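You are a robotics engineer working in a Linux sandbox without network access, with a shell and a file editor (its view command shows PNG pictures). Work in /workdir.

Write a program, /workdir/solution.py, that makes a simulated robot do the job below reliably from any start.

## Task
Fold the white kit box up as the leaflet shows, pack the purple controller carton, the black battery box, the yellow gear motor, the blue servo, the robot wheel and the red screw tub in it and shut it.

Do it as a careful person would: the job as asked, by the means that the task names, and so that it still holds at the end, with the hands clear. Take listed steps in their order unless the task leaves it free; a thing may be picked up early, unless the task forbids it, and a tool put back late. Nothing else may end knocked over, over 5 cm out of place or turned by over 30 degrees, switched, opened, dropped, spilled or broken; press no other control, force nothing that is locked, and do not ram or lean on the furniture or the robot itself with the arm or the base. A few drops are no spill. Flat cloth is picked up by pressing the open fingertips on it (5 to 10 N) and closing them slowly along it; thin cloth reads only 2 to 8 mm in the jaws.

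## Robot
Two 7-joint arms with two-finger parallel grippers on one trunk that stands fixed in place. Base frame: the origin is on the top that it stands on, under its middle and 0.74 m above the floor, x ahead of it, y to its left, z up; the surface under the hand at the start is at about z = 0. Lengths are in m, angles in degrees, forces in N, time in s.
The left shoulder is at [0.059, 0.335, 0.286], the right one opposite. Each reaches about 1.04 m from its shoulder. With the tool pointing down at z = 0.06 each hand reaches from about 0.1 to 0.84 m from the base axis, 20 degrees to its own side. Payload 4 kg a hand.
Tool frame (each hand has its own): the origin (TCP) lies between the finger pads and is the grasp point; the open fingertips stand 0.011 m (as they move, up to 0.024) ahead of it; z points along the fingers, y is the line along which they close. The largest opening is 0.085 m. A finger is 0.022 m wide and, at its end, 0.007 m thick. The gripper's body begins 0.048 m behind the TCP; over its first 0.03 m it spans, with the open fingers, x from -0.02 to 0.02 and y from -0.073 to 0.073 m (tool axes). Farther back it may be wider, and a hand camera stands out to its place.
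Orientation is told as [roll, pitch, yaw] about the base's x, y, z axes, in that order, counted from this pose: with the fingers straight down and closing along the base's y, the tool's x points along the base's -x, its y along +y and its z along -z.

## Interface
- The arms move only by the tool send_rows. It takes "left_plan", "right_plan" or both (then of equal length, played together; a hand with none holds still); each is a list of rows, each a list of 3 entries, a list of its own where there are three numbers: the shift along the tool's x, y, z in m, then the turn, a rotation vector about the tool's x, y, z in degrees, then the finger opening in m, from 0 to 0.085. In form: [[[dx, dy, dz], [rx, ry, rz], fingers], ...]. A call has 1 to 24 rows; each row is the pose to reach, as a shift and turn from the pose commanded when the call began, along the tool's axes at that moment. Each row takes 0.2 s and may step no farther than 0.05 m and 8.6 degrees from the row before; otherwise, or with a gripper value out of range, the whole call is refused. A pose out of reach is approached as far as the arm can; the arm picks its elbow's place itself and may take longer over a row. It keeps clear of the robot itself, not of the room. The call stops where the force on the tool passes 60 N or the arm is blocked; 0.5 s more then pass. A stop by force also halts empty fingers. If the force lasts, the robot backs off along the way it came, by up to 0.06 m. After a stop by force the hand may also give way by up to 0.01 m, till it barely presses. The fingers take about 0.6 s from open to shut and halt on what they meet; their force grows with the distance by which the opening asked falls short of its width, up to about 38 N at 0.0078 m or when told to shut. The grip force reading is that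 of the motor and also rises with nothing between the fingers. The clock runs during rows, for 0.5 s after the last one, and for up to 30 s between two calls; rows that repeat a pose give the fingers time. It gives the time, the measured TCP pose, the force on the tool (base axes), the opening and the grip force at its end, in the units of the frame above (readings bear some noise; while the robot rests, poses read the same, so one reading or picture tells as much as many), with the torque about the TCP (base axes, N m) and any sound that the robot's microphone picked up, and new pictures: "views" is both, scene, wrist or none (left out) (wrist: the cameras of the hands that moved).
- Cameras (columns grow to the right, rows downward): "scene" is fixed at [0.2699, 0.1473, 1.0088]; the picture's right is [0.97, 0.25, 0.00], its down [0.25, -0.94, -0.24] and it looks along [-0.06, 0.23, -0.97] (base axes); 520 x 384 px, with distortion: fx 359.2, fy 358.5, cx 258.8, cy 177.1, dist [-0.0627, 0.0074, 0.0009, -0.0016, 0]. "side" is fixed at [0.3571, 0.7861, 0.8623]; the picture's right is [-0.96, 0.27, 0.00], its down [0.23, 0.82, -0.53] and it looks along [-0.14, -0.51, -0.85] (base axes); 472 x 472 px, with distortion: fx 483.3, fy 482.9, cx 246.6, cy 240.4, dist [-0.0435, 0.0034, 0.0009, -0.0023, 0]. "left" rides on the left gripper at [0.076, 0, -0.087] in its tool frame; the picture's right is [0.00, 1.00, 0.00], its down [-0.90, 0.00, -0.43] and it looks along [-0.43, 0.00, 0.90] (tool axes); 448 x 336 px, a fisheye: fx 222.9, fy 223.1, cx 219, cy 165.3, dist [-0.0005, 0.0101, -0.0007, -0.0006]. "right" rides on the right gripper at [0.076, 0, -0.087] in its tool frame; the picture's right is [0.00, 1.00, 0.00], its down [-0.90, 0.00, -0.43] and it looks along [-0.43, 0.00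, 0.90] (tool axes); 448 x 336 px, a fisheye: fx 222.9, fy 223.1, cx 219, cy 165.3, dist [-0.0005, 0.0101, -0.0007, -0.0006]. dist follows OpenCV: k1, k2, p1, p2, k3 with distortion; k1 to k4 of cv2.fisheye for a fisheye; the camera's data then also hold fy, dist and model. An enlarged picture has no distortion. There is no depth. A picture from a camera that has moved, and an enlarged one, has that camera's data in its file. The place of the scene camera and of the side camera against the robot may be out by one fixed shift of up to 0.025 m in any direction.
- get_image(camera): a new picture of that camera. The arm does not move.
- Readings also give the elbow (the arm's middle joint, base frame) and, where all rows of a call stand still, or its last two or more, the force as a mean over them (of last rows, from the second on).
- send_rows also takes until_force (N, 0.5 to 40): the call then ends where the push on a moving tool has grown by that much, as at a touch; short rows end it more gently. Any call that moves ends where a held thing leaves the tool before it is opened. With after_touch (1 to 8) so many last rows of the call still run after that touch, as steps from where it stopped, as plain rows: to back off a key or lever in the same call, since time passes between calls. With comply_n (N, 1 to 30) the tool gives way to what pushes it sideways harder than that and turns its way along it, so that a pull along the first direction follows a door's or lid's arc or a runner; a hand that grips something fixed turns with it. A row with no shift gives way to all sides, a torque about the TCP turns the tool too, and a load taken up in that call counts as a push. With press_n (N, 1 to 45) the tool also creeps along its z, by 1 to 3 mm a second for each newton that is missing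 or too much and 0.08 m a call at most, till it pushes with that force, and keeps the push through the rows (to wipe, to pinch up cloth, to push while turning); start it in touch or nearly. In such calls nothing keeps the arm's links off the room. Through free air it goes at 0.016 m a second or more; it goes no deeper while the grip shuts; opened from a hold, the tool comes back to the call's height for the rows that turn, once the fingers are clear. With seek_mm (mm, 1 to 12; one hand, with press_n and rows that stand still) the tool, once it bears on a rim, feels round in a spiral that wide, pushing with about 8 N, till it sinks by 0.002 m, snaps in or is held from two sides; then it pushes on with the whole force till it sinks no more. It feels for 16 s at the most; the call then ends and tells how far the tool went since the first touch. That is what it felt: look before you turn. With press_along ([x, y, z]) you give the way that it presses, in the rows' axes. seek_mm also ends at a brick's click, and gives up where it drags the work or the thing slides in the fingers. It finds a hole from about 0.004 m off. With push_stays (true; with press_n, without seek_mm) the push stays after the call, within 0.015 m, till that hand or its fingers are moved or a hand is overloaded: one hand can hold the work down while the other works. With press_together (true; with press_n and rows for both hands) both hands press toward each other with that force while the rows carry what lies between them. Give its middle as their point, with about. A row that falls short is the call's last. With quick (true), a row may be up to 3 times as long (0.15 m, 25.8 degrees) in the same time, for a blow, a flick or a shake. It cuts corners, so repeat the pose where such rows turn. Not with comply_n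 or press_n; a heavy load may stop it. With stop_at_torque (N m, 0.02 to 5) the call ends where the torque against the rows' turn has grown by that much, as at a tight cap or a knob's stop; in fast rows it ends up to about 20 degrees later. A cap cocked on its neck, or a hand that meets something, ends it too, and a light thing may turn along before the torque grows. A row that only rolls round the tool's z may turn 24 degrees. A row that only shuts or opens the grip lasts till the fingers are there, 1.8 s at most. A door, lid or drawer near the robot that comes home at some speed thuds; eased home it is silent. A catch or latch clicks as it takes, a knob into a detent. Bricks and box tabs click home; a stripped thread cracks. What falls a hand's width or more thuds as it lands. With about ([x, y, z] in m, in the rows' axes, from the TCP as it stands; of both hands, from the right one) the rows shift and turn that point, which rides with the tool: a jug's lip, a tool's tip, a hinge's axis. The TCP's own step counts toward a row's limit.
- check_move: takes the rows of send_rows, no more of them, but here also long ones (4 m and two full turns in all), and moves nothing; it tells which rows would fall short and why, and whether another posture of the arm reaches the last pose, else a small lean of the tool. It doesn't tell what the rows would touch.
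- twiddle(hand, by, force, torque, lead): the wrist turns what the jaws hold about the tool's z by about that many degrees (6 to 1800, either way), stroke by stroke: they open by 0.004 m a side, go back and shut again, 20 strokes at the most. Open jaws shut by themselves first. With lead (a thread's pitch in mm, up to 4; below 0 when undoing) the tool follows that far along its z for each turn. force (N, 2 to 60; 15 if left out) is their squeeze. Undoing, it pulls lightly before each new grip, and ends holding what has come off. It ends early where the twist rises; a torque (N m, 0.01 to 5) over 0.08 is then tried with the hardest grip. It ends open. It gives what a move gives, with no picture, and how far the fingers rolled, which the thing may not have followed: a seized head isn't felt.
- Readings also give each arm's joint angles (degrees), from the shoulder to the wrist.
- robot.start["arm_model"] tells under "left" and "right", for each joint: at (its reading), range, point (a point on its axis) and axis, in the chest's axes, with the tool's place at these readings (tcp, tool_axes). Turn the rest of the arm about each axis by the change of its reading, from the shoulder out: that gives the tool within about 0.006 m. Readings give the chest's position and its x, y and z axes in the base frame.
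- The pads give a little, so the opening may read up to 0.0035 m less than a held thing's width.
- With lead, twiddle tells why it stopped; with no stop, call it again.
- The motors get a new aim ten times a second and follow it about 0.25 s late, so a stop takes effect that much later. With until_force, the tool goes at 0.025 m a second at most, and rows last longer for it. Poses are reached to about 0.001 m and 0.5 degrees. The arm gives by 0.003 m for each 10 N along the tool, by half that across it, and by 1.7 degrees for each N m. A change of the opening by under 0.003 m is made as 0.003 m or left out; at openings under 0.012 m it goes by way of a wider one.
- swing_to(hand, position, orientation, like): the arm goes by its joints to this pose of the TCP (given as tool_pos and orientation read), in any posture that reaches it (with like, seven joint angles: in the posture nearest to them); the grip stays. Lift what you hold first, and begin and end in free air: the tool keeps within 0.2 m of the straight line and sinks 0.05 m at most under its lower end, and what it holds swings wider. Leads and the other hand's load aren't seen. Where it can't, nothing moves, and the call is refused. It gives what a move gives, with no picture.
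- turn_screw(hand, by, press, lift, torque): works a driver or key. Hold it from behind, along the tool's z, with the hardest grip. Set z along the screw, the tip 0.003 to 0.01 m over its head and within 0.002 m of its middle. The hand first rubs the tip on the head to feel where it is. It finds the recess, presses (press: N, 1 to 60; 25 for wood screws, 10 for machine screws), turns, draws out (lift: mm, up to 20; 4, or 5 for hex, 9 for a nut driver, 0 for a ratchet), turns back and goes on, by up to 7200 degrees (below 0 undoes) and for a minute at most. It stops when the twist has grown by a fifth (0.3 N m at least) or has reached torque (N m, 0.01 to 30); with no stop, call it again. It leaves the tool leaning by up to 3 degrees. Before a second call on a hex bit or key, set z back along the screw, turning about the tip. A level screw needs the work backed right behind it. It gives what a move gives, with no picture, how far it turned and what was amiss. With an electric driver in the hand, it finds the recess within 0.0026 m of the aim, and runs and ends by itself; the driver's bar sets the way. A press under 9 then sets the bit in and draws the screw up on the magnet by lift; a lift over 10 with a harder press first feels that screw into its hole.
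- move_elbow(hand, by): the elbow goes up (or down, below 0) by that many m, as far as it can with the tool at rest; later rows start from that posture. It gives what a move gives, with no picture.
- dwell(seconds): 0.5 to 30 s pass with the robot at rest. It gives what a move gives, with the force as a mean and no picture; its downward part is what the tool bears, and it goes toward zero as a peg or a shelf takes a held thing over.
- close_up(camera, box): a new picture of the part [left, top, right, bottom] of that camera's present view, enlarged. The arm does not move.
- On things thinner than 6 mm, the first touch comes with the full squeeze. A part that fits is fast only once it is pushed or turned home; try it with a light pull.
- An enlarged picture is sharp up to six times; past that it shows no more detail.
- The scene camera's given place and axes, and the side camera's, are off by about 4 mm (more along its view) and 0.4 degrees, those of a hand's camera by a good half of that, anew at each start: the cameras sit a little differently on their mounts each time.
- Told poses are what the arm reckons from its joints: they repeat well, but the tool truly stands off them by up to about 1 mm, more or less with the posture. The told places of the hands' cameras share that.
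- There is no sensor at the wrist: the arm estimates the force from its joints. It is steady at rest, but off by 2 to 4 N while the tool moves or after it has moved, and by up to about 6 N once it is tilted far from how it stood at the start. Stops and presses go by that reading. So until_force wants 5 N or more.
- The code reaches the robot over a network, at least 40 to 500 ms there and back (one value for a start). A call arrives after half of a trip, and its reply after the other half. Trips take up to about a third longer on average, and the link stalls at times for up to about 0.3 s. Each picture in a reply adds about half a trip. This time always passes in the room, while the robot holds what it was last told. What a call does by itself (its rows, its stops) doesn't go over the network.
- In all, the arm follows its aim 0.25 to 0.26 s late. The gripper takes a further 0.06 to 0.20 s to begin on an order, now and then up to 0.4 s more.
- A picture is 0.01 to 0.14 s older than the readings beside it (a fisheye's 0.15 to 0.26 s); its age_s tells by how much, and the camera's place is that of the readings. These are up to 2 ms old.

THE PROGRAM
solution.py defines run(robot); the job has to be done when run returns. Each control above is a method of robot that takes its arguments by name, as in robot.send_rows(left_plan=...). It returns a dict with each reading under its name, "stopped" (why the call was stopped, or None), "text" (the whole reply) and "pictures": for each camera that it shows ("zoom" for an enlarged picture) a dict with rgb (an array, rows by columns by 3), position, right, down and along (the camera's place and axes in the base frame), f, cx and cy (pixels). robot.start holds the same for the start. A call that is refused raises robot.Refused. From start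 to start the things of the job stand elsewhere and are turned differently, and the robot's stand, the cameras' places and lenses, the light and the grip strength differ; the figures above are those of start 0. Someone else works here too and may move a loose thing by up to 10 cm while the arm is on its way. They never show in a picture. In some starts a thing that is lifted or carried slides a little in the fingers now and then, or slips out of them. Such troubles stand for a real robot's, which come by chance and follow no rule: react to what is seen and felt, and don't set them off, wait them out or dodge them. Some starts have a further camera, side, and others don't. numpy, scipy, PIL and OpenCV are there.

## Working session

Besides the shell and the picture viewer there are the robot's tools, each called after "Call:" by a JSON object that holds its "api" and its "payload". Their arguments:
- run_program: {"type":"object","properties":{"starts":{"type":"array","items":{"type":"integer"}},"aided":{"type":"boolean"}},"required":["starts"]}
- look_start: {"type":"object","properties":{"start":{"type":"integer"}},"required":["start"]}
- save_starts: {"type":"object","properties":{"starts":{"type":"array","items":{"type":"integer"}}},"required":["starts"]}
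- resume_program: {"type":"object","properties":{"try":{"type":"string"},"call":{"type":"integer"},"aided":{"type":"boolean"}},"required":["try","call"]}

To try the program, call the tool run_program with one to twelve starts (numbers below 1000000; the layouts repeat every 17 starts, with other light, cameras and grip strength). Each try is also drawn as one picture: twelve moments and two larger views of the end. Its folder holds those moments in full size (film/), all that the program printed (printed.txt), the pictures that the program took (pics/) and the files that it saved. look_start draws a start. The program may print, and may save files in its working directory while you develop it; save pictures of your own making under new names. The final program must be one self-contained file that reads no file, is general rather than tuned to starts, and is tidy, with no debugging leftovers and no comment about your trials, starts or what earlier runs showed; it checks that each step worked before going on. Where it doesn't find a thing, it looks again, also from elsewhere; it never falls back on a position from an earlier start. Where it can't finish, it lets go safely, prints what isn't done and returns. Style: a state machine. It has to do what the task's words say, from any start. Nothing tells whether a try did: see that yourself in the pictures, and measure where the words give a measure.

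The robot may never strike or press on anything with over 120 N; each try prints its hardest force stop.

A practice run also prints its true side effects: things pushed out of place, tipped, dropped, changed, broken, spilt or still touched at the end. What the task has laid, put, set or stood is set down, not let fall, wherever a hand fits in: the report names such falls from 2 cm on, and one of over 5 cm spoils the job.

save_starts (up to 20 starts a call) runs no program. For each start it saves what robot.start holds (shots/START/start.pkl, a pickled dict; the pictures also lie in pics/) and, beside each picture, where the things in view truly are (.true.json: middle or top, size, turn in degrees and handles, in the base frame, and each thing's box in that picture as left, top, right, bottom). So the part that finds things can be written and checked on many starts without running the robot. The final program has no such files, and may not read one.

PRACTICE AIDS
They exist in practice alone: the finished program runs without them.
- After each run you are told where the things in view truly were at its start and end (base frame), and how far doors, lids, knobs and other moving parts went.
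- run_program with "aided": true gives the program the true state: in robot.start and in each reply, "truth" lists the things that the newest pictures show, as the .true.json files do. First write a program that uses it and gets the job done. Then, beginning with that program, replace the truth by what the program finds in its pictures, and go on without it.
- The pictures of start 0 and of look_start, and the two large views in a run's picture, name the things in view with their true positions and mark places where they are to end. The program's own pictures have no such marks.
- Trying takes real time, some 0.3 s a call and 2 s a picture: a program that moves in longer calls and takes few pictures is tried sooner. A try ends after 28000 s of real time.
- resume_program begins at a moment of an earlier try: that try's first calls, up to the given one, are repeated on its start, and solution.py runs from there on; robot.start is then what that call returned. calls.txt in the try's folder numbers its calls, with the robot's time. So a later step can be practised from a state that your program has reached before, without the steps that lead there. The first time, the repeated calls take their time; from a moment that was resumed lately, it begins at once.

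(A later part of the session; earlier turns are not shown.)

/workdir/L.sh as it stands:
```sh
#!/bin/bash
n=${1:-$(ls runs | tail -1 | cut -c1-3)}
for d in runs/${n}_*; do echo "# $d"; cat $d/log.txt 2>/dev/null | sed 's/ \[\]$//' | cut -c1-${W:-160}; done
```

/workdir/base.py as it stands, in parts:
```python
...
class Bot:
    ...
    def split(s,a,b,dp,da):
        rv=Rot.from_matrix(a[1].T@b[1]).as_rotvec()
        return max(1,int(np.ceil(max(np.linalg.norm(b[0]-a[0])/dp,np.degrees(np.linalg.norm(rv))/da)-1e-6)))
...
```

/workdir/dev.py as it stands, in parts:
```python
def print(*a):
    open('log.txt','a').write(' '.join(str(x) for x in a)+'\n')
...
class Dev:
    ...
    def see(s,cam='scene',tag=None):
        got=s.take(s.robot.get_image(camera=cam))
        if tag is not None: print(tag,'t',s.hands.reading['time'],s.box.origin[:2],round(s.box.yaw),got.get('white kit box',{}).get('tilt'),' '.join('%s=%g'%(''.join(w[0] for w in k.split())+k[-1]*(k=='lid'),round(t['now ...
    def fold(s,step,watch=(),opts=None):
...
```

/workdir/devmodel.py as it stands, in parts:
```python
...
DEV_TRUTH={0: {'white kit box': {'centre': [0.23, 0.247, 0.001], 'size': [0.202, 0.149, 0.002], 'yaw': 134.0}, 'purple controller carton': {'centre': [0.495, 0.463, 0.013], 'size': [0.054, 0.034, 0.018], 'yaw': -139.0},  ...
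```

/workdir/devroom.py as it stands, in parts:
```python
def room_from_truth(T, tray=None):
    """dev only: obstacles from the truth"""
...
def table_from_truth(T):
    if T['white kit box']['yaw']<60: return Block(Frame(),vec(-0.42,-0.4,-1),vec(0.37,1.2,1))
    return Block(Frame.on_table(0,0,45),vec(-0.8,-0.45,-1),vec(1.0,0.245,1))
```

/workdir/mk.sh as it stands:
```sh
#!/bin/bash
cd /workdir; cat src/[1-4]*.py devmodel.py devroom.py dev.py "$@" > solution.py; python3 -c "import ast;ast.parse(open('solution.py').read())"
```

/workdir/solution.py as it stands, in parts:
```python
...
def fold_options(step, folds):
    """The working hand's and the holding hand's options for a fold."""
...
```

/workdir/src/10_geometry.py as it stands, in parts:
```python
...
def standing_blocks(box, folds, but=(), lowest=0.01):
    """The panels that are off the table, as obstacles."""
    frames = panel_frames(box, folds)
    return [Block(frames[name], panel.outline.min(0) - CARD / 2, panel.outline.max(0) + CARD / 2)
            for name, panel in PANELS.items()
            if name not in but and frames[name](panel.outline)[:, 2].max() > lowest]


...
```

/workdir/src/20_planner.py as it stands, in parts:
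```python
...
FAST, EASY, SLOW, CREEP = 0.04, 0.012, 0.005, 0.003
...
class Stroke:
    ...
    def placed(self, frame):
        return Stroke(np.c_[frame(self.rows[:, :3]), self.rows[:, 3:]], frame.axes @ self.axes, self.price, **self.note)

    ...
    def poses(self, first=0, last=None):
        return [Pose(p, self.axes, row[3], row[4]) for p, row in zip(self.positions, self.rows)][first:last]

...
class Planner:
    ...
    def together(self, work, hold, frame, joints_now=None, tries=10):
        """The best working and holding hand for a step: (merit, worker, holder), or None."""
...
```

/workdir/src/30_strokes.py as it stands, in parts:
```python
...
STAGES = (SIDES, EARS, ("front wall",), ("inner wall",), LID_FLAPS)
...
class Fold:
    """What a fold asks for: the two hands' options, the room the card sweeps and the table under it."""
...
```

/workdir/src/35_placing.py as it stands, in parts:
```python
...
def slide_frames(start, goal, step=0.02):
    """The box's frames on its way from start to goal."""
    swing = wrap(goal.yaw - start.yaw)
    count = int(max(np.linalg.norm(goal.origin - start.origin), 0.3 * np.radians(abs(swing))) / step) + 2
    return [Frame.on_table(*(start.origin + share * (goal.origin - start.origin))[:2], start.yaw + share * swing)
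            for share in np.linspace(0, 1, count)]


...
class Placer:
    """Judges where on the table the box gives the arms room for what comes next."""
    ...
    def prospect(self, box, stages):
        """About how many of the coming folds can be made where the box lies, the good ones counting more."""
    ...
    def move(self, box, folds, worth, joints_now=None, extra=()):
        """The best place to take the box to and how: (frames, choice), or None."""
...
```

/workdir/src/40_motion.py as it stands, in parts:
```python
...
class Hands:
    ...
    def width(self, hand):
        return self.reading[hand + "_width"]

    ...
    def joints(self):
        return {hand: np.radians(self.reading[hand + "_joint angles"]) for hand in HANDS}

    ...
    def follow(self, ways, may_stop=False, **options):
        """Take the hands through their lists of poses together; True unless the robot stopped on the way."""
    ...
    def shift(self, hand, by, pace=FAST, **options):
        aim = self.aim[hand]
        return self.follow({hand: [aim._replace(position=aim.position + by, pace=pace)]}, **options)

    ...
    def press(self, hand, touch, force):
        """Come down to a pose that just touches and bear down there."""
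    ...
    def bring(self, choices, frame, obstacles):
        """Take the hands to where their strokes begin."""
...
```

```bash
cd /workdir && cat dev.py devroom.py t4.py e7.py e8.py lib.py sheet.py; cat o1.txt o2.txt; head -c 600 devmodel.py
```

```text
def print(*a):
    open('log.txt','a').write(' '.join(str(x) for x in a)+'\n')
np.set_printoptions(precision=4,suppress=True,linewidth=200)
class Dev:
    def __init__(s,robot,layout=None,folds=None):
        s.robot=robot; s.T={}
        s.planner=Planner(robot.start if 'arm_model' in robot.start else DEV_START)
        s.hands=Hands(robot,s.planner); s.folds=dict(folds or {}); s.see()
        if layout is None:
            c=np.array(s.T['white kit box']['centre']); layout=min(DEV_TRUTH,key=lambda i:np.linalg.norm(c-DEV_TRUTH[i]['white kit box']['centre']))
        s.planner.room=room_from_truth(DEV_TRUTH[layout])
    def take(s,r):
        got={t['name'].replace('white kit box ',''):t for t in r.get('truth') or []}; s.T.update(got)
        if 'white kit box' in got: b=got['white kit box']; s.box=Frame.on_table(*b['centre'][:2],b['yaw'])
        return got
    def see(s,cam='scene',tag=None):
        got=s.take(s.robot.get_image(camera=cam))
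        if tag is not None: print(tag,'t',s.hands.reading['time'],s.box.origin[:2],round(s.box.yaw),got.get('white kit box',{}).get('tilt'),' '.join('%s=%g'%(''.join(w[0] for w in k.split())+k[-1]*(k=='lid'),round(t['now'])) for k,t in got.items() if 'now' in t and abs(t['now'])>1.5),s.hands.sounds); s.hands.sounds=[]
    def fold(s,step,watch=(),opts=None):
        work,hold=opts or fold_options(step,s.folds)
        plan=s.planner.together(work,hold,s.box,s.hands.joints())
        if plan is None: print(step,'no plan'); return False
        _,w,h=plan; H=s.hands
        print('==',step,w.hand,round(plan[0],3),'z',w.stroke.axes[:,2].round(2),'at',w.stroke.rows[3,:2],'hold',h.stroke.rows[-1,:2],h.stroke.axes[:,2].round(2))
        H.bring([w,h],s.box,standing_blocks(s.box,s.folds))
        hp=h.stroke.placed(s.box).poses(); H.press(h.hand,hp[-1],22)
        wp=w.stroke.placed(s.box).poses(); i0=1
        def lag(): return ((H.pose(w.hand).position-H.aim[w.hand].position)@s.box.axes*1000).round(1)
        if 'outward' in w.stroke.note:
            out=s.box.axes@w.stroke.note['outward']; shift=0; name=step.replace('wing','lid wing').replace('tuck','lid').replace('front wall','inner wall')
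            for k in range(3):
                sh=lambda ps:[p._replace(position=p.position+out*shift) for p in ps]
                H.follow({w.hand:sh(wp[1:BITE_ROW+1])}); l1=lag()
                H.follow({w.hand:sh(wp[BITE_ROW+1:PEEL_ROWS-2])}); l2=lag()
                H.follow({w.hand:sh(wp[PEEL_ROWS-2:PEEL_ROWS])}); s.see(w.hand,'  peel lean %d %s %s'%(w.stroke.note['lean'],l1,l2))
                if s.T[name]['now']+(name=='inner wall')*s.T.get('wall top',{'now':0})['now']>15: break
            i0=PEEL_ROWS
        for i in watch:
            i%=len(wp)
            H.follow({w.hand:wp[i0:i+1]}); i0=i+1
            s.see(w.hand,'  %d lag%s w%.4f'%(i,lag(),H.width(w.hand)))
        H.follow({w.hand:wp[i0:]}); H.follow({h.hand:hp[:1]})
        s.see(w.hand,'  done'); s.folds.update(folded(step)); return True
    def leaning(s,step,lean):
        work,hold=fold_options(step,s.folds)
        work.prices=work.prices+np.array([0.001*abs(abs(k.note['lean'])-lean) for k in work.strokes]); return work,hold
def room_from_truth(T, tray=None):
    """dev only: obstacles from the truth"""
    room=[]
    t=T.get('box leaflet',{'centre':[-0.2,0.27],'yaw':100}); f=Frame.on_table(*t['centre'][:2],t['yaw'])
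    sheet=f@Frame((0,-0.0965,0),turn(X,63))
    room.append(Block(sheet,vec(-0.21,0,-0.1),vec(0.21,0.297,0.002)))
    box=T['white kit box']; odd=box['yaw']<60
    table=Frame.on_table(0,0,-90 if odd else 45)
    its=[T[n]['centre'] for n in T if n.split()[0] in('purple','black','yellow','blue','robot','red') and 'size' in T[n]]
    ys=[T[n]['yaw'] for n in ('purple controller carton','black battery box','yellow gear motor') if n in T]
    c=np.mean(its,0); tr=Frame.on_table(c[0],c[1],np.mean(ys))
    room.append(Block(tr,vec(-0.095,-0.125,0),vec(0.095,0.125,0.024)))
    s=table.local(c)[0]
    cl=table(vec(s,-0.2,0)) if not odd else vec(-0.13,-0.15,0)
    room.append(Post(cl[0],cl[1],0.1,0,0.07))
    room.append(Block(table,vec(-2,-1.5,-1),vec(2,-0.45 if not odd else -0.42,2)))
    return room
def table_from_truth(T):
    if T['white kit box']['yaw']<60: return Block(Frame(),vec(-0.42,-0.4,-1),vec(0.37,1.2,1))
    return Block(Frame.on_table(0,0,45),vec(-0.8,-0.45,-1),vec(1.0,0.245,1))
import glob,sys,time
for f in sorted(glob.glob('src/[123]*.py'))+['devroom.py']: exec(open(f).read())
import lib
pc=None
for i in map(int,sys.argv[1:]):
    st=lib.start(i); T=lib.truth(i); pl=Planner(st); pl.room=room_from_truth(T); b=T['white kit box']; box=Frame.on_table(*b['centre'][:2],b['yaw'])
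    pc=pc or Placer(pl); pc.planner=pl; pc.table=table_from_truth(T)
    stages=[list(s) for s in STAGES]; folds={}; out=[]; t0=time.time(); moves=0
    while stages:
        plans=[(pc.plan(Fold(s,folds),box),s) for s in stages[0]]
        plans=[p for p in plans if p[0] and p[0][0]>GOOD_MERIT-0.006*moves]
        if plans:
            p,s=max(plans,key=lambda p:p[0][0]); out.append('%s:%s%d'%(''.join(w[0] for w in s.split()),p[1].hand[0],p[0]*1000))
            stages[0].remove(s); folds.update(folded(s)); stages=[s for s in stages if s]; moves=0; continue
        m=pc.move(box,folds,lambda g:pc.prospect(g,stages))
        moves+=1
        if m is None or moves>2: out.append('STUCK'); break
        out.append('[%.1f %s %d,%d,%d]'%(m[0],m[2].hand[0],*((m[1].origin-box.origin)[:2]*100),wrap(m[1].yaw-box.yaw))); box=m[1]
    print(i,' '.join(out),round(time.time()-t0),flush=True)
def run(robot):
    global SIDE_FOLD
    d=Dev(robot)
    SIDE_FOLD=184; d.fold('left side',(-3,))
    SIDE_FOLD=190; d.fold('right side',(-3,))
    d.fold('left front ear',(11,12))
    d.fold('right front ear',(11,))
    d.fold('left back ear',(11,))
    d.fold('front wall',(16,17))
    d.fold('inner wall',(5,6,7,8,10))
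    d.fold('tuck flap',(-3,))
    d.fold('left wing',(-3,))
def run(robot):
    d=Dev(robot,1); H=d.hands; h='left'; p=H.pose(h); hinge=d.box@PANELS['front wall'].hinge
    H.aim[h]=p._replace(width=0.026)
    print(hinge.local(p.position+p.axes[:,2]*tip_ahead(0.026)))
    def go(pad,up,w,n=1):
        tip=hinge(vec(pad+w/2,0,up)); r=H.follow({h:[Pose(tip-p.axes[:,2]*tip_ahead(w),p.axes,w,CREEP)]*n})
        d.see(h,'%s lag%s w%.4f g%s'%((pad,up,w),((H.pose(h).position-H.aim[h].position)@hinge.axes*1000).round(1),H.width(h),H.reading[h+'_gripper_force']))
        print([k for k in H.reading if k not in robot.start])
    go(-0.013,0.018,0.014,2)
    go(-0.006,0.023,0.005,3)
    go(-0.004,0.026,0.0,3)
    go(-0.004,0.018,0.0,2)
    go(-0.004,0.013,0.0,2)
    go(-0.016,0.016,0.026,2)
    go(-0.016,0.1,0.026)
    print(H.reading['text'])
import pickle,json,numpy as np,cv2
np.set_printoptions(precision=4,suppress=True,linewidth=200)
def project(cam,P):
    P=np.asarray(P,float); d=P-np.array(cam['position'])
    x=d@np.array(cam['right']);y=d@np.array(cam['down']);z=d@np.array(cam['along'])
    m=cam.get('model'); fx=cam['f']; fy=cam.get('fy',fx)
    if m=='fisheye':
        r=np.hypot(x,y)+1e-12; th=np.arctan2(r,z); k=cam['dist']; t2=th*th
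        td=th*(1+t2*(k[0]+t2*(k[1]+t2*(k[2]+t2*k[3])))); u=x/r*td; v=y/r*td
        u=np.where(th<1.45,u,9)
    else:
        zz=np.maximum(z,1e-3);u=x/zz;v=y/zz
        if m=='radial':
            k1,k2,p1,p2,k3=cam['dist']; r2=np.minimum(u*u+v*v,2.5); g=1+r2*(k1+r2*(k2+r2*k3))
            u,v=u*g+2*p1*u*v+p2*(r2+2*u*u), v*g+p1*(r2+2*v*v)+2*p2*u*v
    return np.stack([cam['cx']+fx*u,cam['cy']+fy*v],-1)
def ortho(cam,c,yaw,xr,yr,res,z=0.001,rgb=None):
    xs=np.arange(xr[0],xr[1],res); ys=np.arange(yr[1],yr[0],-res)
    X,Y=np.meshgrid(xs,ys); a=np.radians(yaw)
    P=np.stack([c[0]+X*np.cos(a)-Y*np.sin(a),c[1]+X*np.sin(a)+Y*np.cos(a),X*0+z],-1)
    uv=project(cam,P).astype(np.float32)
    return cv2.remap(cam['rgb'] if rgb is None else rgb,uv[...,0],uv[...,1],cv2.INTER_LINEAR)
def start(i): return pickle.load(open(f'/workdir/shots/{i}/start.pkl','rb'))
def truth(i):
    T={}
    for c in ['scene','side','left','right']:
        try:
            for t in json.load(open(f'/workdir/shots/{i}/pics/000_{c}.true.json'))['things']: T[t['name']]=t
        except FileNotFoundError: pass
    return T
def loadpic(p):
    c=json.load(open(p[:-4]+'.json')); c['rgb']=cv2.imread(p)[:,:,::-1].copy(); return c
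def grid(ims,n):
    H=max(i.shape[0] for i in ims);W=max(i.shape[1] for i in ims)
    ims=[cv2.copyMakeBorder(i,0,H-i.shape[0],0,W-i.shape[1],0) for i in ims]
    while len(ims)%n: ims.append(ims[0]*0)
    return np.vstack([np.hstack(ims[r:r+n]) for r in range(0,len(ims),n)])
import sys,glob,os
from lib import *
# usage: sheet.py run pattern ncol [first last] ; crop via env CROP=l,t,r,b ; SC scale
run=sys.argv[1]
d=sorted(glob.glob('runs/*'))[-1] if run=='-' else glob.glob(f'runs/{int(run):03d}_*')[0]
fs=sorted(glob.glob(f'{d}/{sys.argv[2]}'))
if len(sys.argv)>4: fs=eval('fs['+sys.argv[4]+']')
ims=[]
for f in fs:
    im=cv2.imread(f)
    if os.environ.get('CROP'):
        l,t,r,b=map(int,os.environ['CROP'].split(',')); im=im[t:b,l:r]
    sc=float(os.environ.get('SC',1)); im=cv2.resize(im,None,fx=sc,fy=sc,interpolation=cv2.INTER_AREA if sc<1 else cv2.INTER_CUBIC)
    cv2.putText(im,os.path.basename(f)[:-4],(3,14),0,0.5,(0,0,255),1); ims.append(im)
cv2.imwrite('v/a.png',grid(ims,int(sys.argv[3]))); print(d,len(ims))
0 [1.0 r -16,-3,0] ls:r25 [3.3 r -3,-11,8] rs:l18 lfe:r24 rbe:r10 [0.9 r 1,9,11] lbe:r19 [-0.0 r -5,-3,-6] [-0.0 r 3,2,-4] STUCK 14
1 ls:r24 rs:l18 lbe:r28 rfe:l28 lfe:l26 rbe:l9 fw:l25 iw:l21 lw:r23 [1.9 l -5,-4,36] rw:r24 [0.9 l 4,1,-9] tf:r8 21
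2 rs:l25 ls:r24 lbe:r28 rfe:l28 lfe:l25 rbe:l22 fw:l20 iw:l22 lw:r19 [1.9 l 8,3,7] tf:r25 rw:l20 13
5 [1.0 r -1,4,0] ls:r21 [3.3 r -9,-4,14] rs:l18 lfe:r23 rbe:r13 [1.0 r 3,9,14] lbe:r20 [-0.0 r -1,-3,-8] [-0.0 r -3,0,-2] STUCK 14
9 [1.1 r -11,0,0] ls:r26 [2.3 r -5,-10,15] rs:l16 lfe:l20 rfe:l11 [4.3 r 9,5,-42] rbe:l23 [4.3 r -4,-6,30] lbe:r3 [3.1 r 5,-3,-5] fw:l8 [2.8 l 9,18,-15] iw:l20 lw:r24 rw:r22 [0.8 r 1,3,26] [0.8 r 0,0,2] tf:l0 45
10 rs:r15 [3.6 r 6,31,-19] ls:l18 lbe:l26 rfe:r24 lfe:l15 [5.5 l 2,-11,48] rbe:l26 fw:r22 iw:r22 rw:l20 lw:l19 tf:l19 12
4 ls:r25 rs:l24 lbe:r28 rfe:l28 lfe:r22 rbe:l19 fw:l17 iw:l17 lw:r16 [1.9 l 0,-11,42] rw:r14 tf:r13 13
6 ls:r26 [6.4 r 0,0,-51] rs:l18 lbe:r28 rfe:l28 lfe:r24 rbe:l19 fw:l16 iw:l16 lw:r10 [1.8 l 2,-4,45] rw:r22 tf:r15 17
8 ls:l10 [2.1 l -9,-11,-4] rs:r10 [6.8 l 8,10,-2] lbe:r23 rfe:l20 lfe:l14 [3.7 r -8,-3,-13] rbe:l23 fw:r14 iw:r14 rw:l14 [1.6 r -1,-10,13] lw:l14 [0.8 l 18,20,10] tf:r16 38
12 [1.0 r 0,4,0] ls:r23 [3.2 r -7,-10,0] rs:r19 lfe:r13 rbe:r11 [0.7 r -4,0,13] rfe:l8 [-0.0 r -3,-3,7] [0.6 r 1,-2,-30] lbe:r8 [-0.0 r 0,2,-4] [-0.0 r 1,-1,10] STUCK 18
13 [1.0 r 2,4,0] ls:r23 [3.3 l -6,-10,-5] rs:l4 rbe:r21 lfe:r17 rfe:r10 [3.5 l 8,8,28] lbe:r21 fw:l22 iw:l15 [1.9 l 10,3,-16] rw:r22 lw:r19 [0.6 r -22,-7,50] tf:l6 24
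16 ls:l9 [2.9 l -4,-7,0] rs:r8 lfe:r12 [5.8 r 1,9,0] lbe:r25 rbe:r12 rfe:l8 fw:l22 iw:r17 rw:r17 [1.8 r 13,3,-22] lw:r25 tf:r16 25
DEV_START={'arm_model': {'left': {'at': [-55.19, 25.71, 25.89, 84.11, -11.43, 72.82, -97.76], 'range': [[-175.0, 175.0], [-126.0, 126.0], [-175.0, 175.0], [2.0, 145.0], [-175.0, 175.0], [-117.0, 117.0], [-175.0, 175.0]], 'point': [[0.06, 0.33, -0.1283], [0.0556, 0.3331, 0.0], [0.1025, 0.4117, 0.1896], [0.1607, 0.4854, 0.3779], [0.1938, 0.6814, 0.315], [0.2076, 0.7817, 0.2837], [0.2077, 0.7816, 0.1162]], 'axis': [[0.0, 0.0, -1.0], [-0.821, 0.5709, 0.0], [0.2477, 0.3562, 0.901], [-0.9632, 0.1906, 0.1894], [0.1291, 0.9465, -0.2959], [-0.9908, 0.1352, 0.0002], [-0.0003, -0.0004, -1.0]], 'slides': 
```

View /workdir/v/layouts.png

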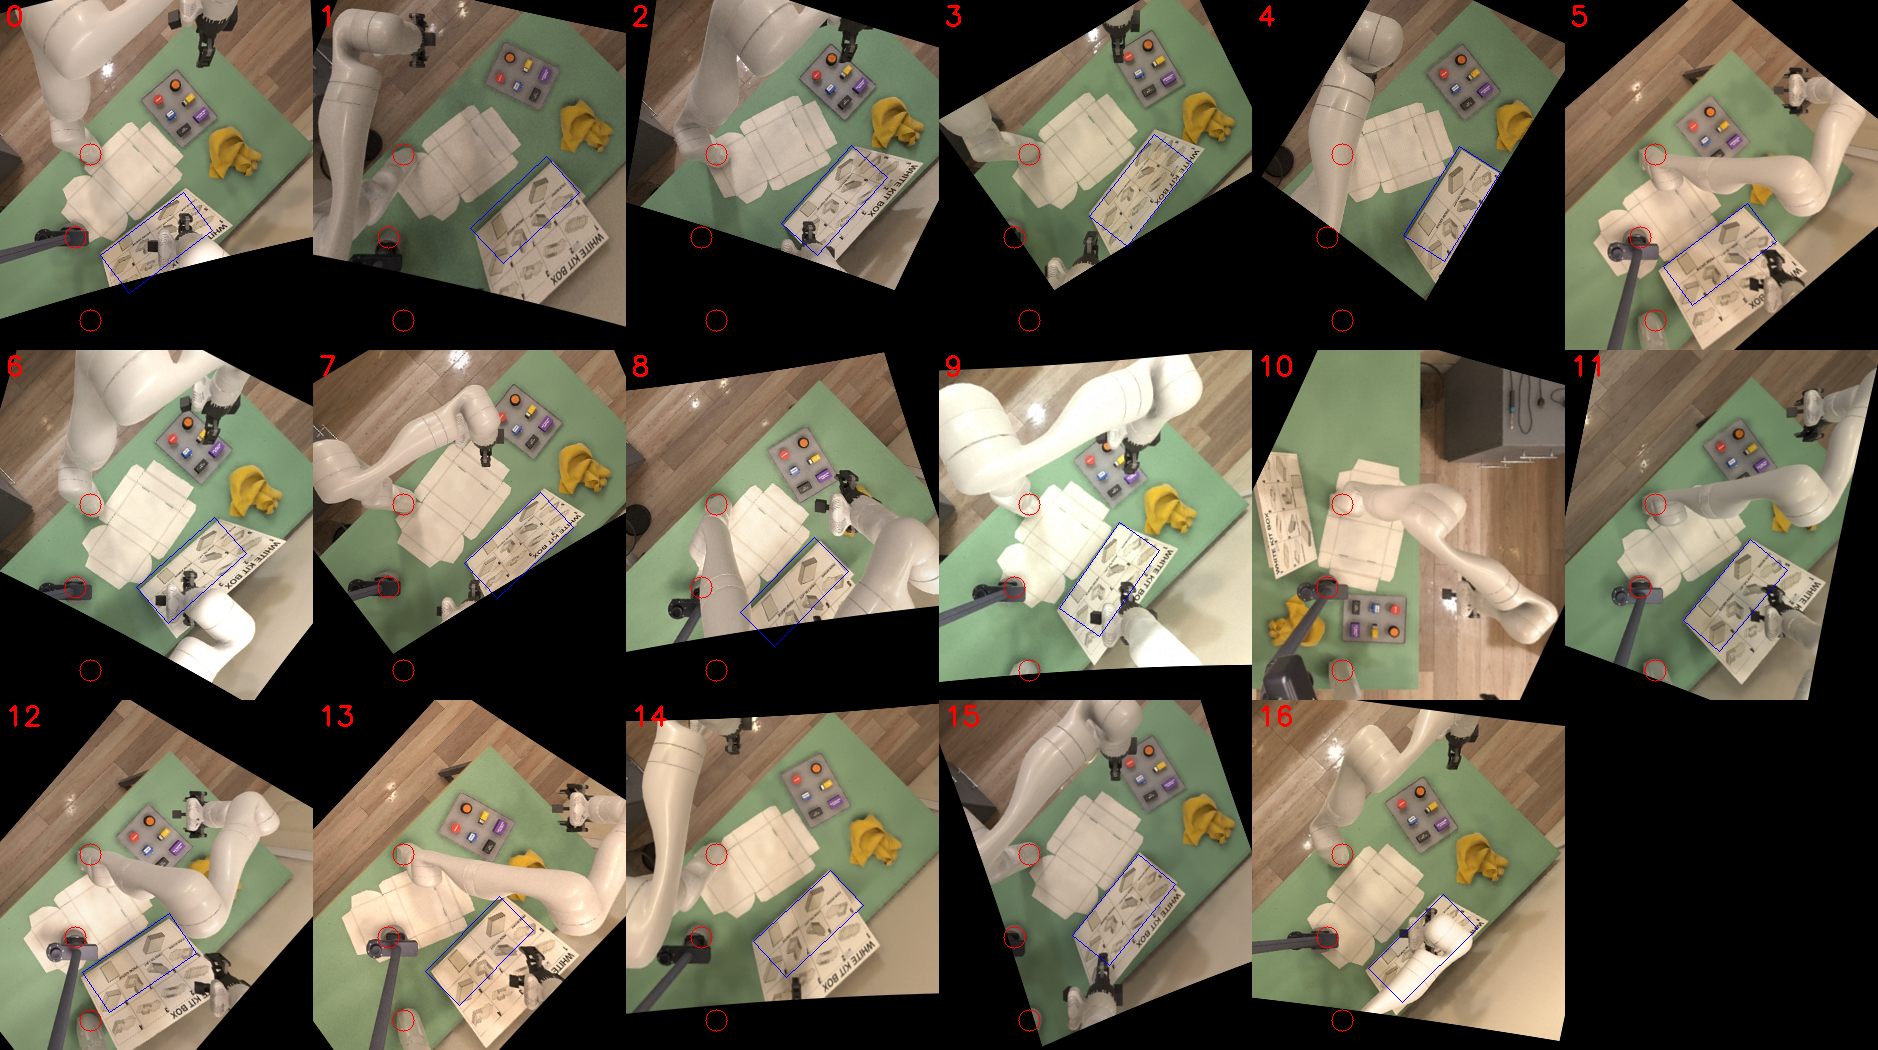

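View /workdir/start0/pics/000_scene.png

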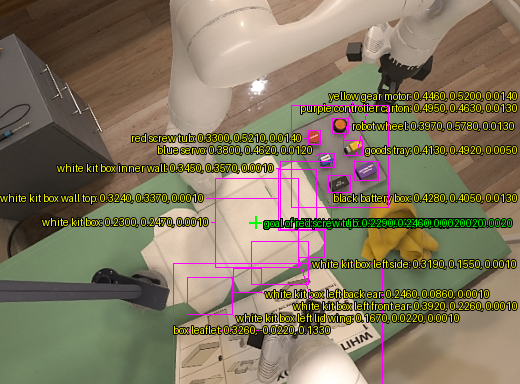

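```bash
cd /workdir && python3 - <<'E'
s=open('dev.py').read()
s=s.replace("""        s.planner.room=room_from_truth(DEV_TRUTH[layout])
""","""        s.planner.room=room_from_truth(DEV_TRUTH[layout]); s.placer=Placer(s.planner); s.placer.table=table_from_truth(DEV_TRUTH[layout])
""")
s=s.replace("""    def fold(s,step,watch=(),opts=None):
        work,hold=opts or fold_options(step,s.folds)
        plan=s.planner.together(work,hold,s.box,s.hands.joints())
""","""    def fold(s,step,watch=(),plan=None):
        if plan is None: f=Fold(step,s.folds); plan=s.planner.together(f.work,f.hold,s.box,s.hands.joints())
""")
i=s.index('    def leaning')
s=s[:i]+'''    def carry(s,goal,c):
        H=s.hands; H.bring([c],s.box,standing_blocks(s.box,s.folds)); h=c.hand
        ps=c.stroke.placed(s.box).poses()
        if 'wall' in c.stroke.note:
            H.follow({h:ps[1:]+ps[-1:]*2}); print('  grip',c.stroke.note,H.width(h))
            H.follow({h:[c.stroke.placed(f).poses()[-1]._replace(pace=0.02) for f in slide_frames(s.box,goal)[1:]]})
            H.follow({h:c.stroke.placed(goal).poses()[-2::-1]})
        else:
            H.press(h,ps[-1],20); H.shift(h,goal.origin-s.box.origin,EASY); H.shift(h,ps[0].position-ps[-1].position)
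        s.see(h,'  moved want %s %d'%(goal.origin[:2],goal.yaw))
    def auto(s,stages):
        stages=[list(k) for k in stages]; moves=0
        while stages:
            plans=[(s.placer.plan(Fold(k,s.folds),s.box,s.hands.joints()),k) for k in stages[0]]
            plans=[p for p in plans if p[0] and p[0][0]>GOOD_MERIT-0.003-0.004*moves]
            if plans:
                p,k=max(plans,key=lambda p:p[0][0]); s.fold(k,(-3,) if k.split()[-1] in('wing','flap','side') else (),p); stages[0].remove(k); stages=[k for k in stages if k]; moves=0; continue
            m=s.placer.move(s.box,s.folds,lambda g:s.placer.prospect(g,stages),s.hands.joints()); moves+=1
            if m is None or moves>3: print('STUCK'); return False
            s.carry(m[1],m[2])
        return True
'''
open('dev.py','w').write(s)
E
cat > e9.py <<'E'
def run(robot):
    d=Dev(robot); d.auto(STAGES); d.see('scene','end')
E
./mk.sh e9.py
```

```text
(no output)
```

Call:
{"api": "run_program", "payload": {"starts": [2,4], "aided": true}}

```text
start 2: the program ran to its end; ended at 319 s after 147 calls; force stops 0; side effects: none; picture: runs/018_start2/film.png
truly, at the start (base frame, m): white kit box middle [0.327, 0.381, 0.001], turned 117.0 degrees; purple controller carton middle [0.62, 0.603, 0.013], turned -132.0 degrees; white kit box inside top [0.326, 0.381, 0.002], turned 117.0 degrees; black battery box middle [0.561, 0.539, 0.013], turned -135.0 degrees; yellow gear motor middle [0.564, 0.655, 0.014], turned -131.0 degrees; blue servo middle [0.506, 0.589, 0.012], turned -134.0 degrees; robot wheel middle [0.508, 0.706, 0.013], turned -130.0 degrees; red screw tub middle [0.449, 0.642, 0.014], turned -133.0 degrees; goods tray middle [0.535, 0.623, 0.005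], turned -133.0 degrees; box leaflet middle [0.534, 0.149, 0.133], turned -132.0 degrees; white kit box right front ear middle [0.359, 0.541, 0.001], turned to -0.0 degrees (shut 90.0, open 0.0); white kit box inner wall middle [0.468, 0.454, 0.001], turned to -0.0 degrees (shut 90.0, open 0.0); white kit box wall top middle [0.443, 0.441, 0.001], turned to -0.0 degrees (shut 90.0, open 0.0); white kit box front wall middle [0.417, 0.428, 0.001], turned to -0.0 degrees (shut 90.0, open 0.0); white kit box left back ear middle [0.297, 0.222, 0.001], turned to 0.0 degrees (shut 90.0, open 0.0); white kit box left lid wing middle [0.202, 0.183, 0.001], turned to 0.0 degrees (shut 90.0, open 0.0)
truly, at the end (base frame, m): white kit box middle [0.417, 0.448, 0.001], turned 128.0 degrees; purple controller carton middle [0.62, 0.603, 0.013], turned -132.0 degrees; white kit box inside top [0.416, 0.447, 0.002], turned 128.0 degrees; black battery box middle [0.561, 0.539, 0.013], turned -135.0 degrees; yellow gear motor middle [0.564, 0.655, 0.014], turned -131.0 degrees; blue servo middle [0.506, 0.589, 0.012], turned -134.0 degrees; robot wheel middle [0.508, 0.706, 0.013], turned -130.0 degrees; red screw tub middle [0.449, 0.642, 0.014], turned -133.0 degrees; white kit box lid flap middle [0.205, 0.281, 0.024], turned to 88.9 degrees (shut 90.0, open 0.0); white kit box right back ear middle [0.312, 0.462, 0.03], turned to 86.4 degrees (shut 90.0, open 0.0); white kit box back wall middle [0.337, 0.385, 0.001], turned to -0.1 degrees (shut 90.0, open 0.0); white kit box left lid wing middle [0.318, 0.246, 0.022], turned to 88.9 degrees (shut 90.0, open 0.0); white kit box lid middle [0.261, 0.325, 0.001], turned to 0.1 degrees (shut 90.0, open 0.0); white kit box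 left back ear middle [0.406, 0.341, 0.031], turned to 85.7 degrees (shut 90.0, open 0.0); white kit box right lid wing middle [0.198, 0.4, 0.022], turned to 89.1 degrees (shut 90.0, open 0.0); white kit box right side middle [0.353, 0.53, 0.027], turned to 83.5 degrees (shut 90.0, open 0.0)
truly, parts that move: white kit box right front ear turns from 90 (shut) to 0 (open) degrees: -0 at the start, -68.7 to 142.3 on the way, 86 at the end; white kit box inner wall turns from 90 (shut) to 0 (open) degrees: -0 at the start, -0 to 38.6 on the way, 38.5 at the end; white kit box wall top turns from 90 (shut) to 0 (open) degrees: -0 at the start, -0 to 54.8 on the way, 48.3 at the end; white kit box front wall turns from 90 (shut) to 0 (open) degrees: -0 at the start, -0.5 to 90.8 on the way, 48.7 at the end; white kit box left back ear turns from 90 (shut) to 0 (open) degrees: 0 at the start, -41.6 to 140.2 on the way, 85.7 at the end; white kit box left lid wing turns from 90 (shut) to 0 (open) degrees: 0 at the start, 0 to 172 on the way, 88.9 at the end; white kit box right side turns from 90 (shut) to 0 (open) degrees: 0 at the start, 0 to 162.9 on the way, 83.5 at the end; white kit box right back ear turns from 90 (shut) to 0 (open) degrees: 0 at the start, -69.7 to 141 on the way, 86.4 at the end

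start 4: the program ran to its end; ended at 337 s after 150 calls; force stops 0; side effects: none; picture: runs/018_start4/film.png
truly, at the start (base frame, m): white kit box middle [0.298, 0.37, 0.001], turned 110.0 degrees; purple controller carton middle [0.62, 0.601, 0.013], turned -140.0 degrees; white kit box inside top [0.297, 0.369, 0.002], turned 110.0 degrees; black battery box middle [0.551, 0.546, 0.013], turned -143.0 degrees; yellow gear motor middle [0.572, 0.66, 0.014], turned -139.0 degrees; blue servo middle [0.505, 0.604, 0.012], turned -142.0 degrees; robot wheel middle [0.524, 0.72, 0.013], turned -138.0 degrees; red screw tub middle [0.456, 0.665, 0.014], turned -141.0 degrees; box leaflet middle [0.499, 0.135, 0.133], turned -122.0 degrees; white kit box right side middle [0.255, 0.49, 0.001], turned to 0.0 degrees (shut 90.0, open 0.0); white kit box left side middle [0.34, 0.25, 0.001], turned to 0.0 degrees (shut 90.0, open 0.0); white kit box right back ear middle [0.16, 0.456, 0.001], turned to 0.0 degrees (shut 90.0, open 0.0); white kit box left back ear middle [0.245, 0.216, 0.001], turned to 0.0 degrees (shut 90.0, open 0.0); white kit box right front ear middle [0.351, 0.524, 0.001], turned to -0.0 degrees (shut 90.0, open 0.0); white kit box left front ear middle [0.436, 0.284, 0.001], turned to -0.0 degrees (shut 90.0, open 0.0); white kit box left lid wing middle [0.147, 0.191, 0.001], turned to 0.0 degrees (shut 90.0, open 0.0)
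truly, at the end (base frame, m): white kit box middle [0.252, 0.303, 0.002], turned 166.0 degrees; purple controller carton middle [0.62, 0.601, 0.013], turned -140.0 degrees; white kit box inside top [0.252, 0.302, 0.004], turned 166.0 degrees; black battery box middle [0.551, 0.546, 0.013], turned -143.0 degrees; yellow gear motor middle [0.572, 0.66, 0.014], turned -139.0 degrees; blue servo middle [0.505, 0.604, 0.012], turned -142.0 degrees; robot wheel middle [0.524, 0.72, 0.013], turned -138.0 degrees; red screw tub middle [0.456, 0.665, 0.014], turned -141.0 degrees; white kit box right lid wing middle [0.11, 0.13, 0.022], turned to 91.1 degrees (shut 90.0, open 0.0); white kit box left lid wing middle [0.299, 0.084, 0.022], turned to 90.6 degrees (shut 90.0, open 0.0); white kit box left back ear middle [0.312, 0.193, 0.032], turned to 41.6 degrees (shut 90.0, open 0.0); white kit box lid middle [0.205, 0.11, 0.001], turned to 3.1 degrees (shut 90.0, open 0.0); white kit box lid flap middle [0.189, 0.041, 0.024], turned to 90.5 degrees (shut 90.0, open 0.0); white kit box back wall middle [0.228, 0.205, 0.002], turned to -4.3 degrees (shut 90.0, open 0.0); white kit box right back ear middle [0.162, 0.25, 0.032], turned to 87.3 degrees (shut 90.0, open 0.0); white kit box left side middle [0.353, 0.28, 0.029], turned to 84.6 degrees (shut 90.0, open 0.0)
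truly, parts that move: white kit box right side turns from 90 (shut) to 0 (open) degrees: 0 at the start, 0 to 164.8 on the way, 86.2 at the end; white kit box left side turns from 90 (shut) to 0 (open) degrees: 0 at the start, 0 to 161.8 on the way, 84.6 at the end; white kit box right back ear turns from 90 (shut) to 0 (open) degrees: 0 at the start, -80.4 to 148.8 on the way, 87.3 at the end; white kit box left back ear turns from 90 (shut) to 0 (open) degrees: 0 at the start, -65.5 to 96.8 on the way, 41.6 at the end; white kit box right front ear turns from 90 (shut) to 0 (open) degrees: -0 at the start, -74 to 141.5 on the way, 86.9 at the end; white kit box left front ear turns from 90 (shut) to 0 (open) degrees: -0 at the start, -65.6 to 142.1 on the way, 86.9 at the end; white kit box left lid wing turns from 90 (shut) to 0 (open) degrees: 0 at the start, 0 to 172 on the way, 90.6 at the end; white kit box back wall turns from 90 (shut) to 0 (open) degrees: -0 at the start, -4.3 to 0.3 on the way, -4.3 at the end
```

```bash
cd /workdir && W=220 ./L.sh 018
```

```text
# runs/018_start2
== right side left 0.023 z [ 0.    0.21 -0.98] at [0.1602 0.03  ] hold [-0.075  0.   ] [ 0.18 -0.18 -0.97]
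  peel lean 12 [ 2.8 -0.3  0.6] [ 1.7 -0.4  2.3] t 20.9 [0.33  0.381] 118 0 rs=26
  20 lag[ 0.3 -0.  11.2] w0.0000 t 26.0 [0.33  0.381] 118 0 rs=163 rbe=-70 rfe=-69
  done t 29.2 [0.329 0.38 ] 118 0 rs=84 rbe=-37 rfe=-34
== left side right 0.021 z [ 0.   -0.21 -0.98] at [-0.1602 -0.03  ] hold [ 0.075 -0.05 ] [ 0.    0.5  -0.87]
  peel lean 12 [-5.1 -0.2  0.4] [-2.4 -0.7  3. ] t 45.4 [0.33  0.381] 118 0 rfe=-34 ls=27 rs=84
  20 lag[-1.8 -0.8 13.6] w0.0000 t 50.5 [0.33  0.382] 118 0 ls=156 rfe=-34 rs=84 lfe=-42 lbe=-42
  done t 53.6 [0.33  0.382] 118 0 ls=84 rfe=-34 rs=84 lfe=-32 lbe=-33
== left back ear right 0.025 z [ 0.   -0.26 -0.97] at [-0.1122  0.1112] hold [0.03 0.  ] [ 0.    0.26 -0.97]
  done t 77.8 [0.331 0.382] 118 0 lbe=86 ls=84 rs=84 rfe=-34 rbe=-35
== right front ear left 0.024 z [ 0.    0.26 -0.97] at [ 0.1122 -0.1112] hold [-0.03  0.  ] [-0.   -0.26 -0.97]
  done t 102.4 [0.332 0.382] 117 0 rfe=86 rs=84 lbe=86 ls=84
== left front ear left 0.023 z [ 0.  0. -1.] at [-0.1122 -0.1112] hold [0.03 0.05] [ 0.35 -0.35 -0.87]
  done t 125.4 [0.331 0.383] 117 0 lfe=87 ls=81 lbe=86 rbe=-34 rs=84
== right back ear left 0.013 z [ 0.    0.5  -0.87] at [0.1122 0.1227] hold [0.    0.105] [ 0.35 -0.35 -0.87]
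  done t 153.6 [0.334 0.381] 116 0 rbe=87 rs=84 lbe=86 rfe=86 ls=81
== front wall left 0.013 z [ 0.  0. -1.] at [-0.022  -0.1927] hold [0.03 0.05] [ 0.18 -0.18 -0.97]
  peel lean 0 [-0.9 -2.1  1.2] [-0.4 -1.1  1.4] t 178.1 [0.333 0.382] 116 0 rbe=87 iw=7 wt=15 rs=84 lbe=86 rfe=86
  done t 189.1 [0.331 0.381] 115 0 iw=8 rbe=86 wt=26 lfe=87 lbe=86 fw=42 rs=84
== inner wall left 0.014 z [ 0.  0. -1.] at [ 0.     -0.1048] hold [0.03 0.05] [ 0.35 -0.35 -0.87]
  done t 220.1 [0.331 0.38 ] 115 0 iw=39 wt=48 fw=49 rbe=86 rfe=86 lfe=87 lbe=86
== left wing right 0.018 z [ 0.    0.21 -0.98] at [-0.1492  0.2165] hold [0.03 0.15] [ 0.    0.5  -0.87]
  peel lean -12 [-5.  -0.4  0.4] [-2.7  0.1  2.5] t 238.4 [0.331 0.381] 115 0 llw=26 rbe=86 lbe=86 rs=84
  20 lag[0.7 0.2 2.3] w0.0000 t 243.3 [0.331 0.381] 115 0 llw=172 rbe=86 lbe=86 rs=84
  done t 246.4 [0.331 0.381] 115 0 llw=89 rbe=86 lbe=86 rs=84
  grip {'wall': 'left side'} 0.0021
  moved want [0.4134 0.4483] 128 t 264.0 [0.414 0.448] 128 0 ls=82 lfe=87 lbe=86 iw=38 wt=48 fw=49 rfe=86
== right wing left 0.021 z [ 0.    0.41 -0.91] at [0.1492 0.1965] hold [-0.03  0.25] [ 0.  0. -1.]
  peel lean 24 [ 2.7 -1.7  0.1] [ 1.5 -1.6  1.5] t 281.8 [0.416 0.447] 128 0 rlw=26 llw=89 rbe=86 lbe=86 rs=84
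  20 lag[ 0.2 -0.6  1.2] w0.0000 t 286.8 [0.416 0.447] 128 0 rlw=172 llw=89 rbe=86 lbe=86 rs=84
  done t 289.9 [0.416 0.447] 128 0 rlw=89 llw=89 rbe=86 lbe=86 rs=84
== tuck flap right 0.018 z [ 0.21  0.   -0.98] at [-0.0275  0.321 ] hold [0.03 0.15] [ 0.    0.5  -0.87]
  peel lean -12 [-1.   4.8  0.3] [-1.3  2.8  2.9] t 311.0 [0.417 0.448] 128 0 lf=26 rbe=86 rlw=89 lbe=86 llw=89 rs=84
  20 lag[-0.2 -1.1  2.4] w0.0000 t 315.9 [0.417 0.448] 128 0 lf=172 rbe=86 llw=89 rlw=89 lbe=86 rs=84
  done t 319.0 [0.417 0.448] 128 0 lf=89 rbe=86 llw=89 lbe=86 rlw=89 rs=84
end t 319.0 [0.417 0.448] 128 0 lf=89 rbe=86 llw=89 lbe=86 rlw=89 rs=84
# runs/018_start4
== right side left 0.023 z [ 0.    0.21 -0.98] at [0.1602 0.015 ] hold [-0.03  0.05] [ 0.26 -0.   -0.97]
  peel lean 12 [ 4.7 -1.6  0.7] [ 3.  -2.   2.3] t 19.9 [0.299 0.37 ] 109 0 rs=26
  20 lag[ 0.5 -0.8  7.9] w0.0000 t 25.4 [0.299 0.37 ] 109 0 rs=165 rbe=-80 rfe=-74
  done t 29.2 [0.299 0.369] 109 0 rs=85 rbe=-39 rfe=-36
== left side right 0.019 z [ 0.  0. -1.] at [-0.1602  0.    ] hold [ 0.075 -0.05 ] [ 0.    0.5  -0.87]
  peel lean 0 [-4.2 -0.6  1.4] [-1.9 -0.2 -0.2] t 48.9 [0.299 0.37 ] 109 0 ls=27 rfe=-36 rs=85
  20 lag[-2.1 -0.4 13.4] w0.0000 t 54.4 [0.299 0.371] 109 0 ls=162 rfe=-36 rs=85 lbe=-66 lfe=-66
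  done t 58.0 [0.299 0.371] 109 0 ls=84 rfe=-36 rs=85 lbe=-37 lfe=-34
== left back ear right 0.024 z [ 0.  0. -1.] at [-0.1122  0.1112] hold [ 0.03 -0.05] [-0.18  0.18 -0.97]
  done t 85.4 [0.314 0.374] 116 1 lbe=53 ls=84 rs=85 rfe=-33 bw=-3
== right front ear left 0.023 z [ 0.    0.26 -0.97] at [ 0.1122 -0.1112] hold [-0.03  0.  ] [-0.   -0.26 -0.97]
  done t 112.2 [0.313 0.372] 115 1 rfe=87 rs=86 ls=84 lbe=52 bw=-3
== right back ear left 0.014 z [ 0.    0.5  -0.87] at [0.1122 0.1227] hold [-0.06   0.105] [ 0.  0. -1.]
  done t 133.6 [0.32  0.369] 120 1 rbe=88 rs=86 lbe=41 bw=-3 rfe=87 ld=2 ls=84
  grip {'wall': 'left side'} 0.002
  moved want [0.2791 0.3672] 158 t 161.8 [0.279 0.368] 159 1 ls=84 lbe=41 lfe=-28 bw=-4 rbe=88 rfe=86
== left front ear left 0.024 z [ 0.  0. -1.] at [-0.1122 -0.1112] hold [0.03 0.  ] [-0.   -0.5  -0.87]
  done t 186.7 [0.278 0.366] 159 1 lfe=87 ls=85 rbe=88 rs=86 bw=-3 rfe=86 lbe=42
== front wall left 0.022 z [ 0.21  0.   -0.98] at [ 0.     -0.1927] hold [0.03 0.  ] [-0.   -0.5  -0.87]
  peel lean 12 [-0.1 -2.5  0.5] [-0.  -1.7  1.1] t 201.5 [0.278 0.367] 159 0 iw=7 rs=86 rbe=88 wt=14 rfe=86 ls=85
  done t 213.2 [0.276 0.363] 159 1 iw=9 rbe=87 wt=26 rs=85 fw=42 lfe=87 bw=-3 rfe=87
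== inner wall left 0.016 z [ 0.21  0.   -0.98] at [ 0.     -0.1048] hold [0.03 0.05] [ 0.35 -0.35 -0.87]
  done t 239.5 [0.278 0.358] 159 1 wt=67 iw=92 fw=88 rbe=87 lfe=90 rfe=90 bw=-3 lbe=42
== tuck flap right 0.023 z [ 0.  0. -1.] at [0.    0.321] hold [-0.075  0.15 ] [ 0.35  0.35 -0.87]
  peel lean 0 [0.6 4.7 1.4] [0.8 2.5 2.1] t 257.7 [0.28  0.359] 159 1 lbe=42 lf=26 bw=-4 ld=3 ls=85 rbe=87
  20 lag[ 0.  -0.8  3.4] w0.0000 t 262.9 [0.28  0.359] 159 1 lf=172 lbe=42 ld=3 bw=-4 ls=85 rbe=87
  done t 266.6 [0.28  0.359] 159 1 lbe=42 lf=91 ld=3 ls=85 bw=-4
== left wing left 0.005 z [ 0.    0.21 -0.98] at [-0.1492  0.1965] hold [0.075 0.2  ] [-0.   -0.26 -0.97]
  peel lean -12 [-2.7 -0.7  0.8] [-3.1 -1.2  1.7] t 284.0 [0.279 0.36 ] 159 1 llw=25 ld=3 lf=91 lbe=42 bw=-4 rbe=87
  20 lag[0.  0.3 2.2] w0.0000 t 289.2 [0.279 0.361] 159 1 llw=172 ld=3 lf=91 lbe=42 bw=-4 rbe=87 ls=85
  done t 292.8 [0.278 0.359] 159 1 llw=91 lbe=42 lf=90 ld=3 bw=-4 rbe=87
  grip {'wall': 'left side'} 0.002
  moved want [0.2515 0.303 ] 166 t 307.6 [0.251 0.303] 166 1 ls=85 rbe=87 lfe=87 lbe=42 iw=59 bw=-4 ld=3
== right wing right 0.019 z [ 0.  0. -1.] at [0.1492 0.2065] hold [-0.03  0.2 ] [ 0.35  0.35 -0.87]
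  peel lean 0 [ 2.9 -0.1  1.4] [ 2.3 -0.3 -0.5] t 327.5 [0.252 0.303] 166 1 ld=3 rlw=26 llw=91 lf=90 bw=-4 lbe=42 rbe=87 ls=85
  20 lag[-0.3  0.6  3.3] w0.0000 t 332.7 [0.252 0.303] 166 1 rlw=172 ld=3 llw=91 lf=90 bw=-4 lbe=42 rbe=87 ls=85
  done t 336.3 [0.252 0.303] 166 1 rlw=91 llw=91 lbe=42 ld=3 lf=90 bw=-4 rbe=87 ls=85
end t 336.3 [0.252 0.303] 166 1 rlw=91 llw=91 lbe=42 ld=3 lf=90 bw=-4 rbe=87 ls=85
```

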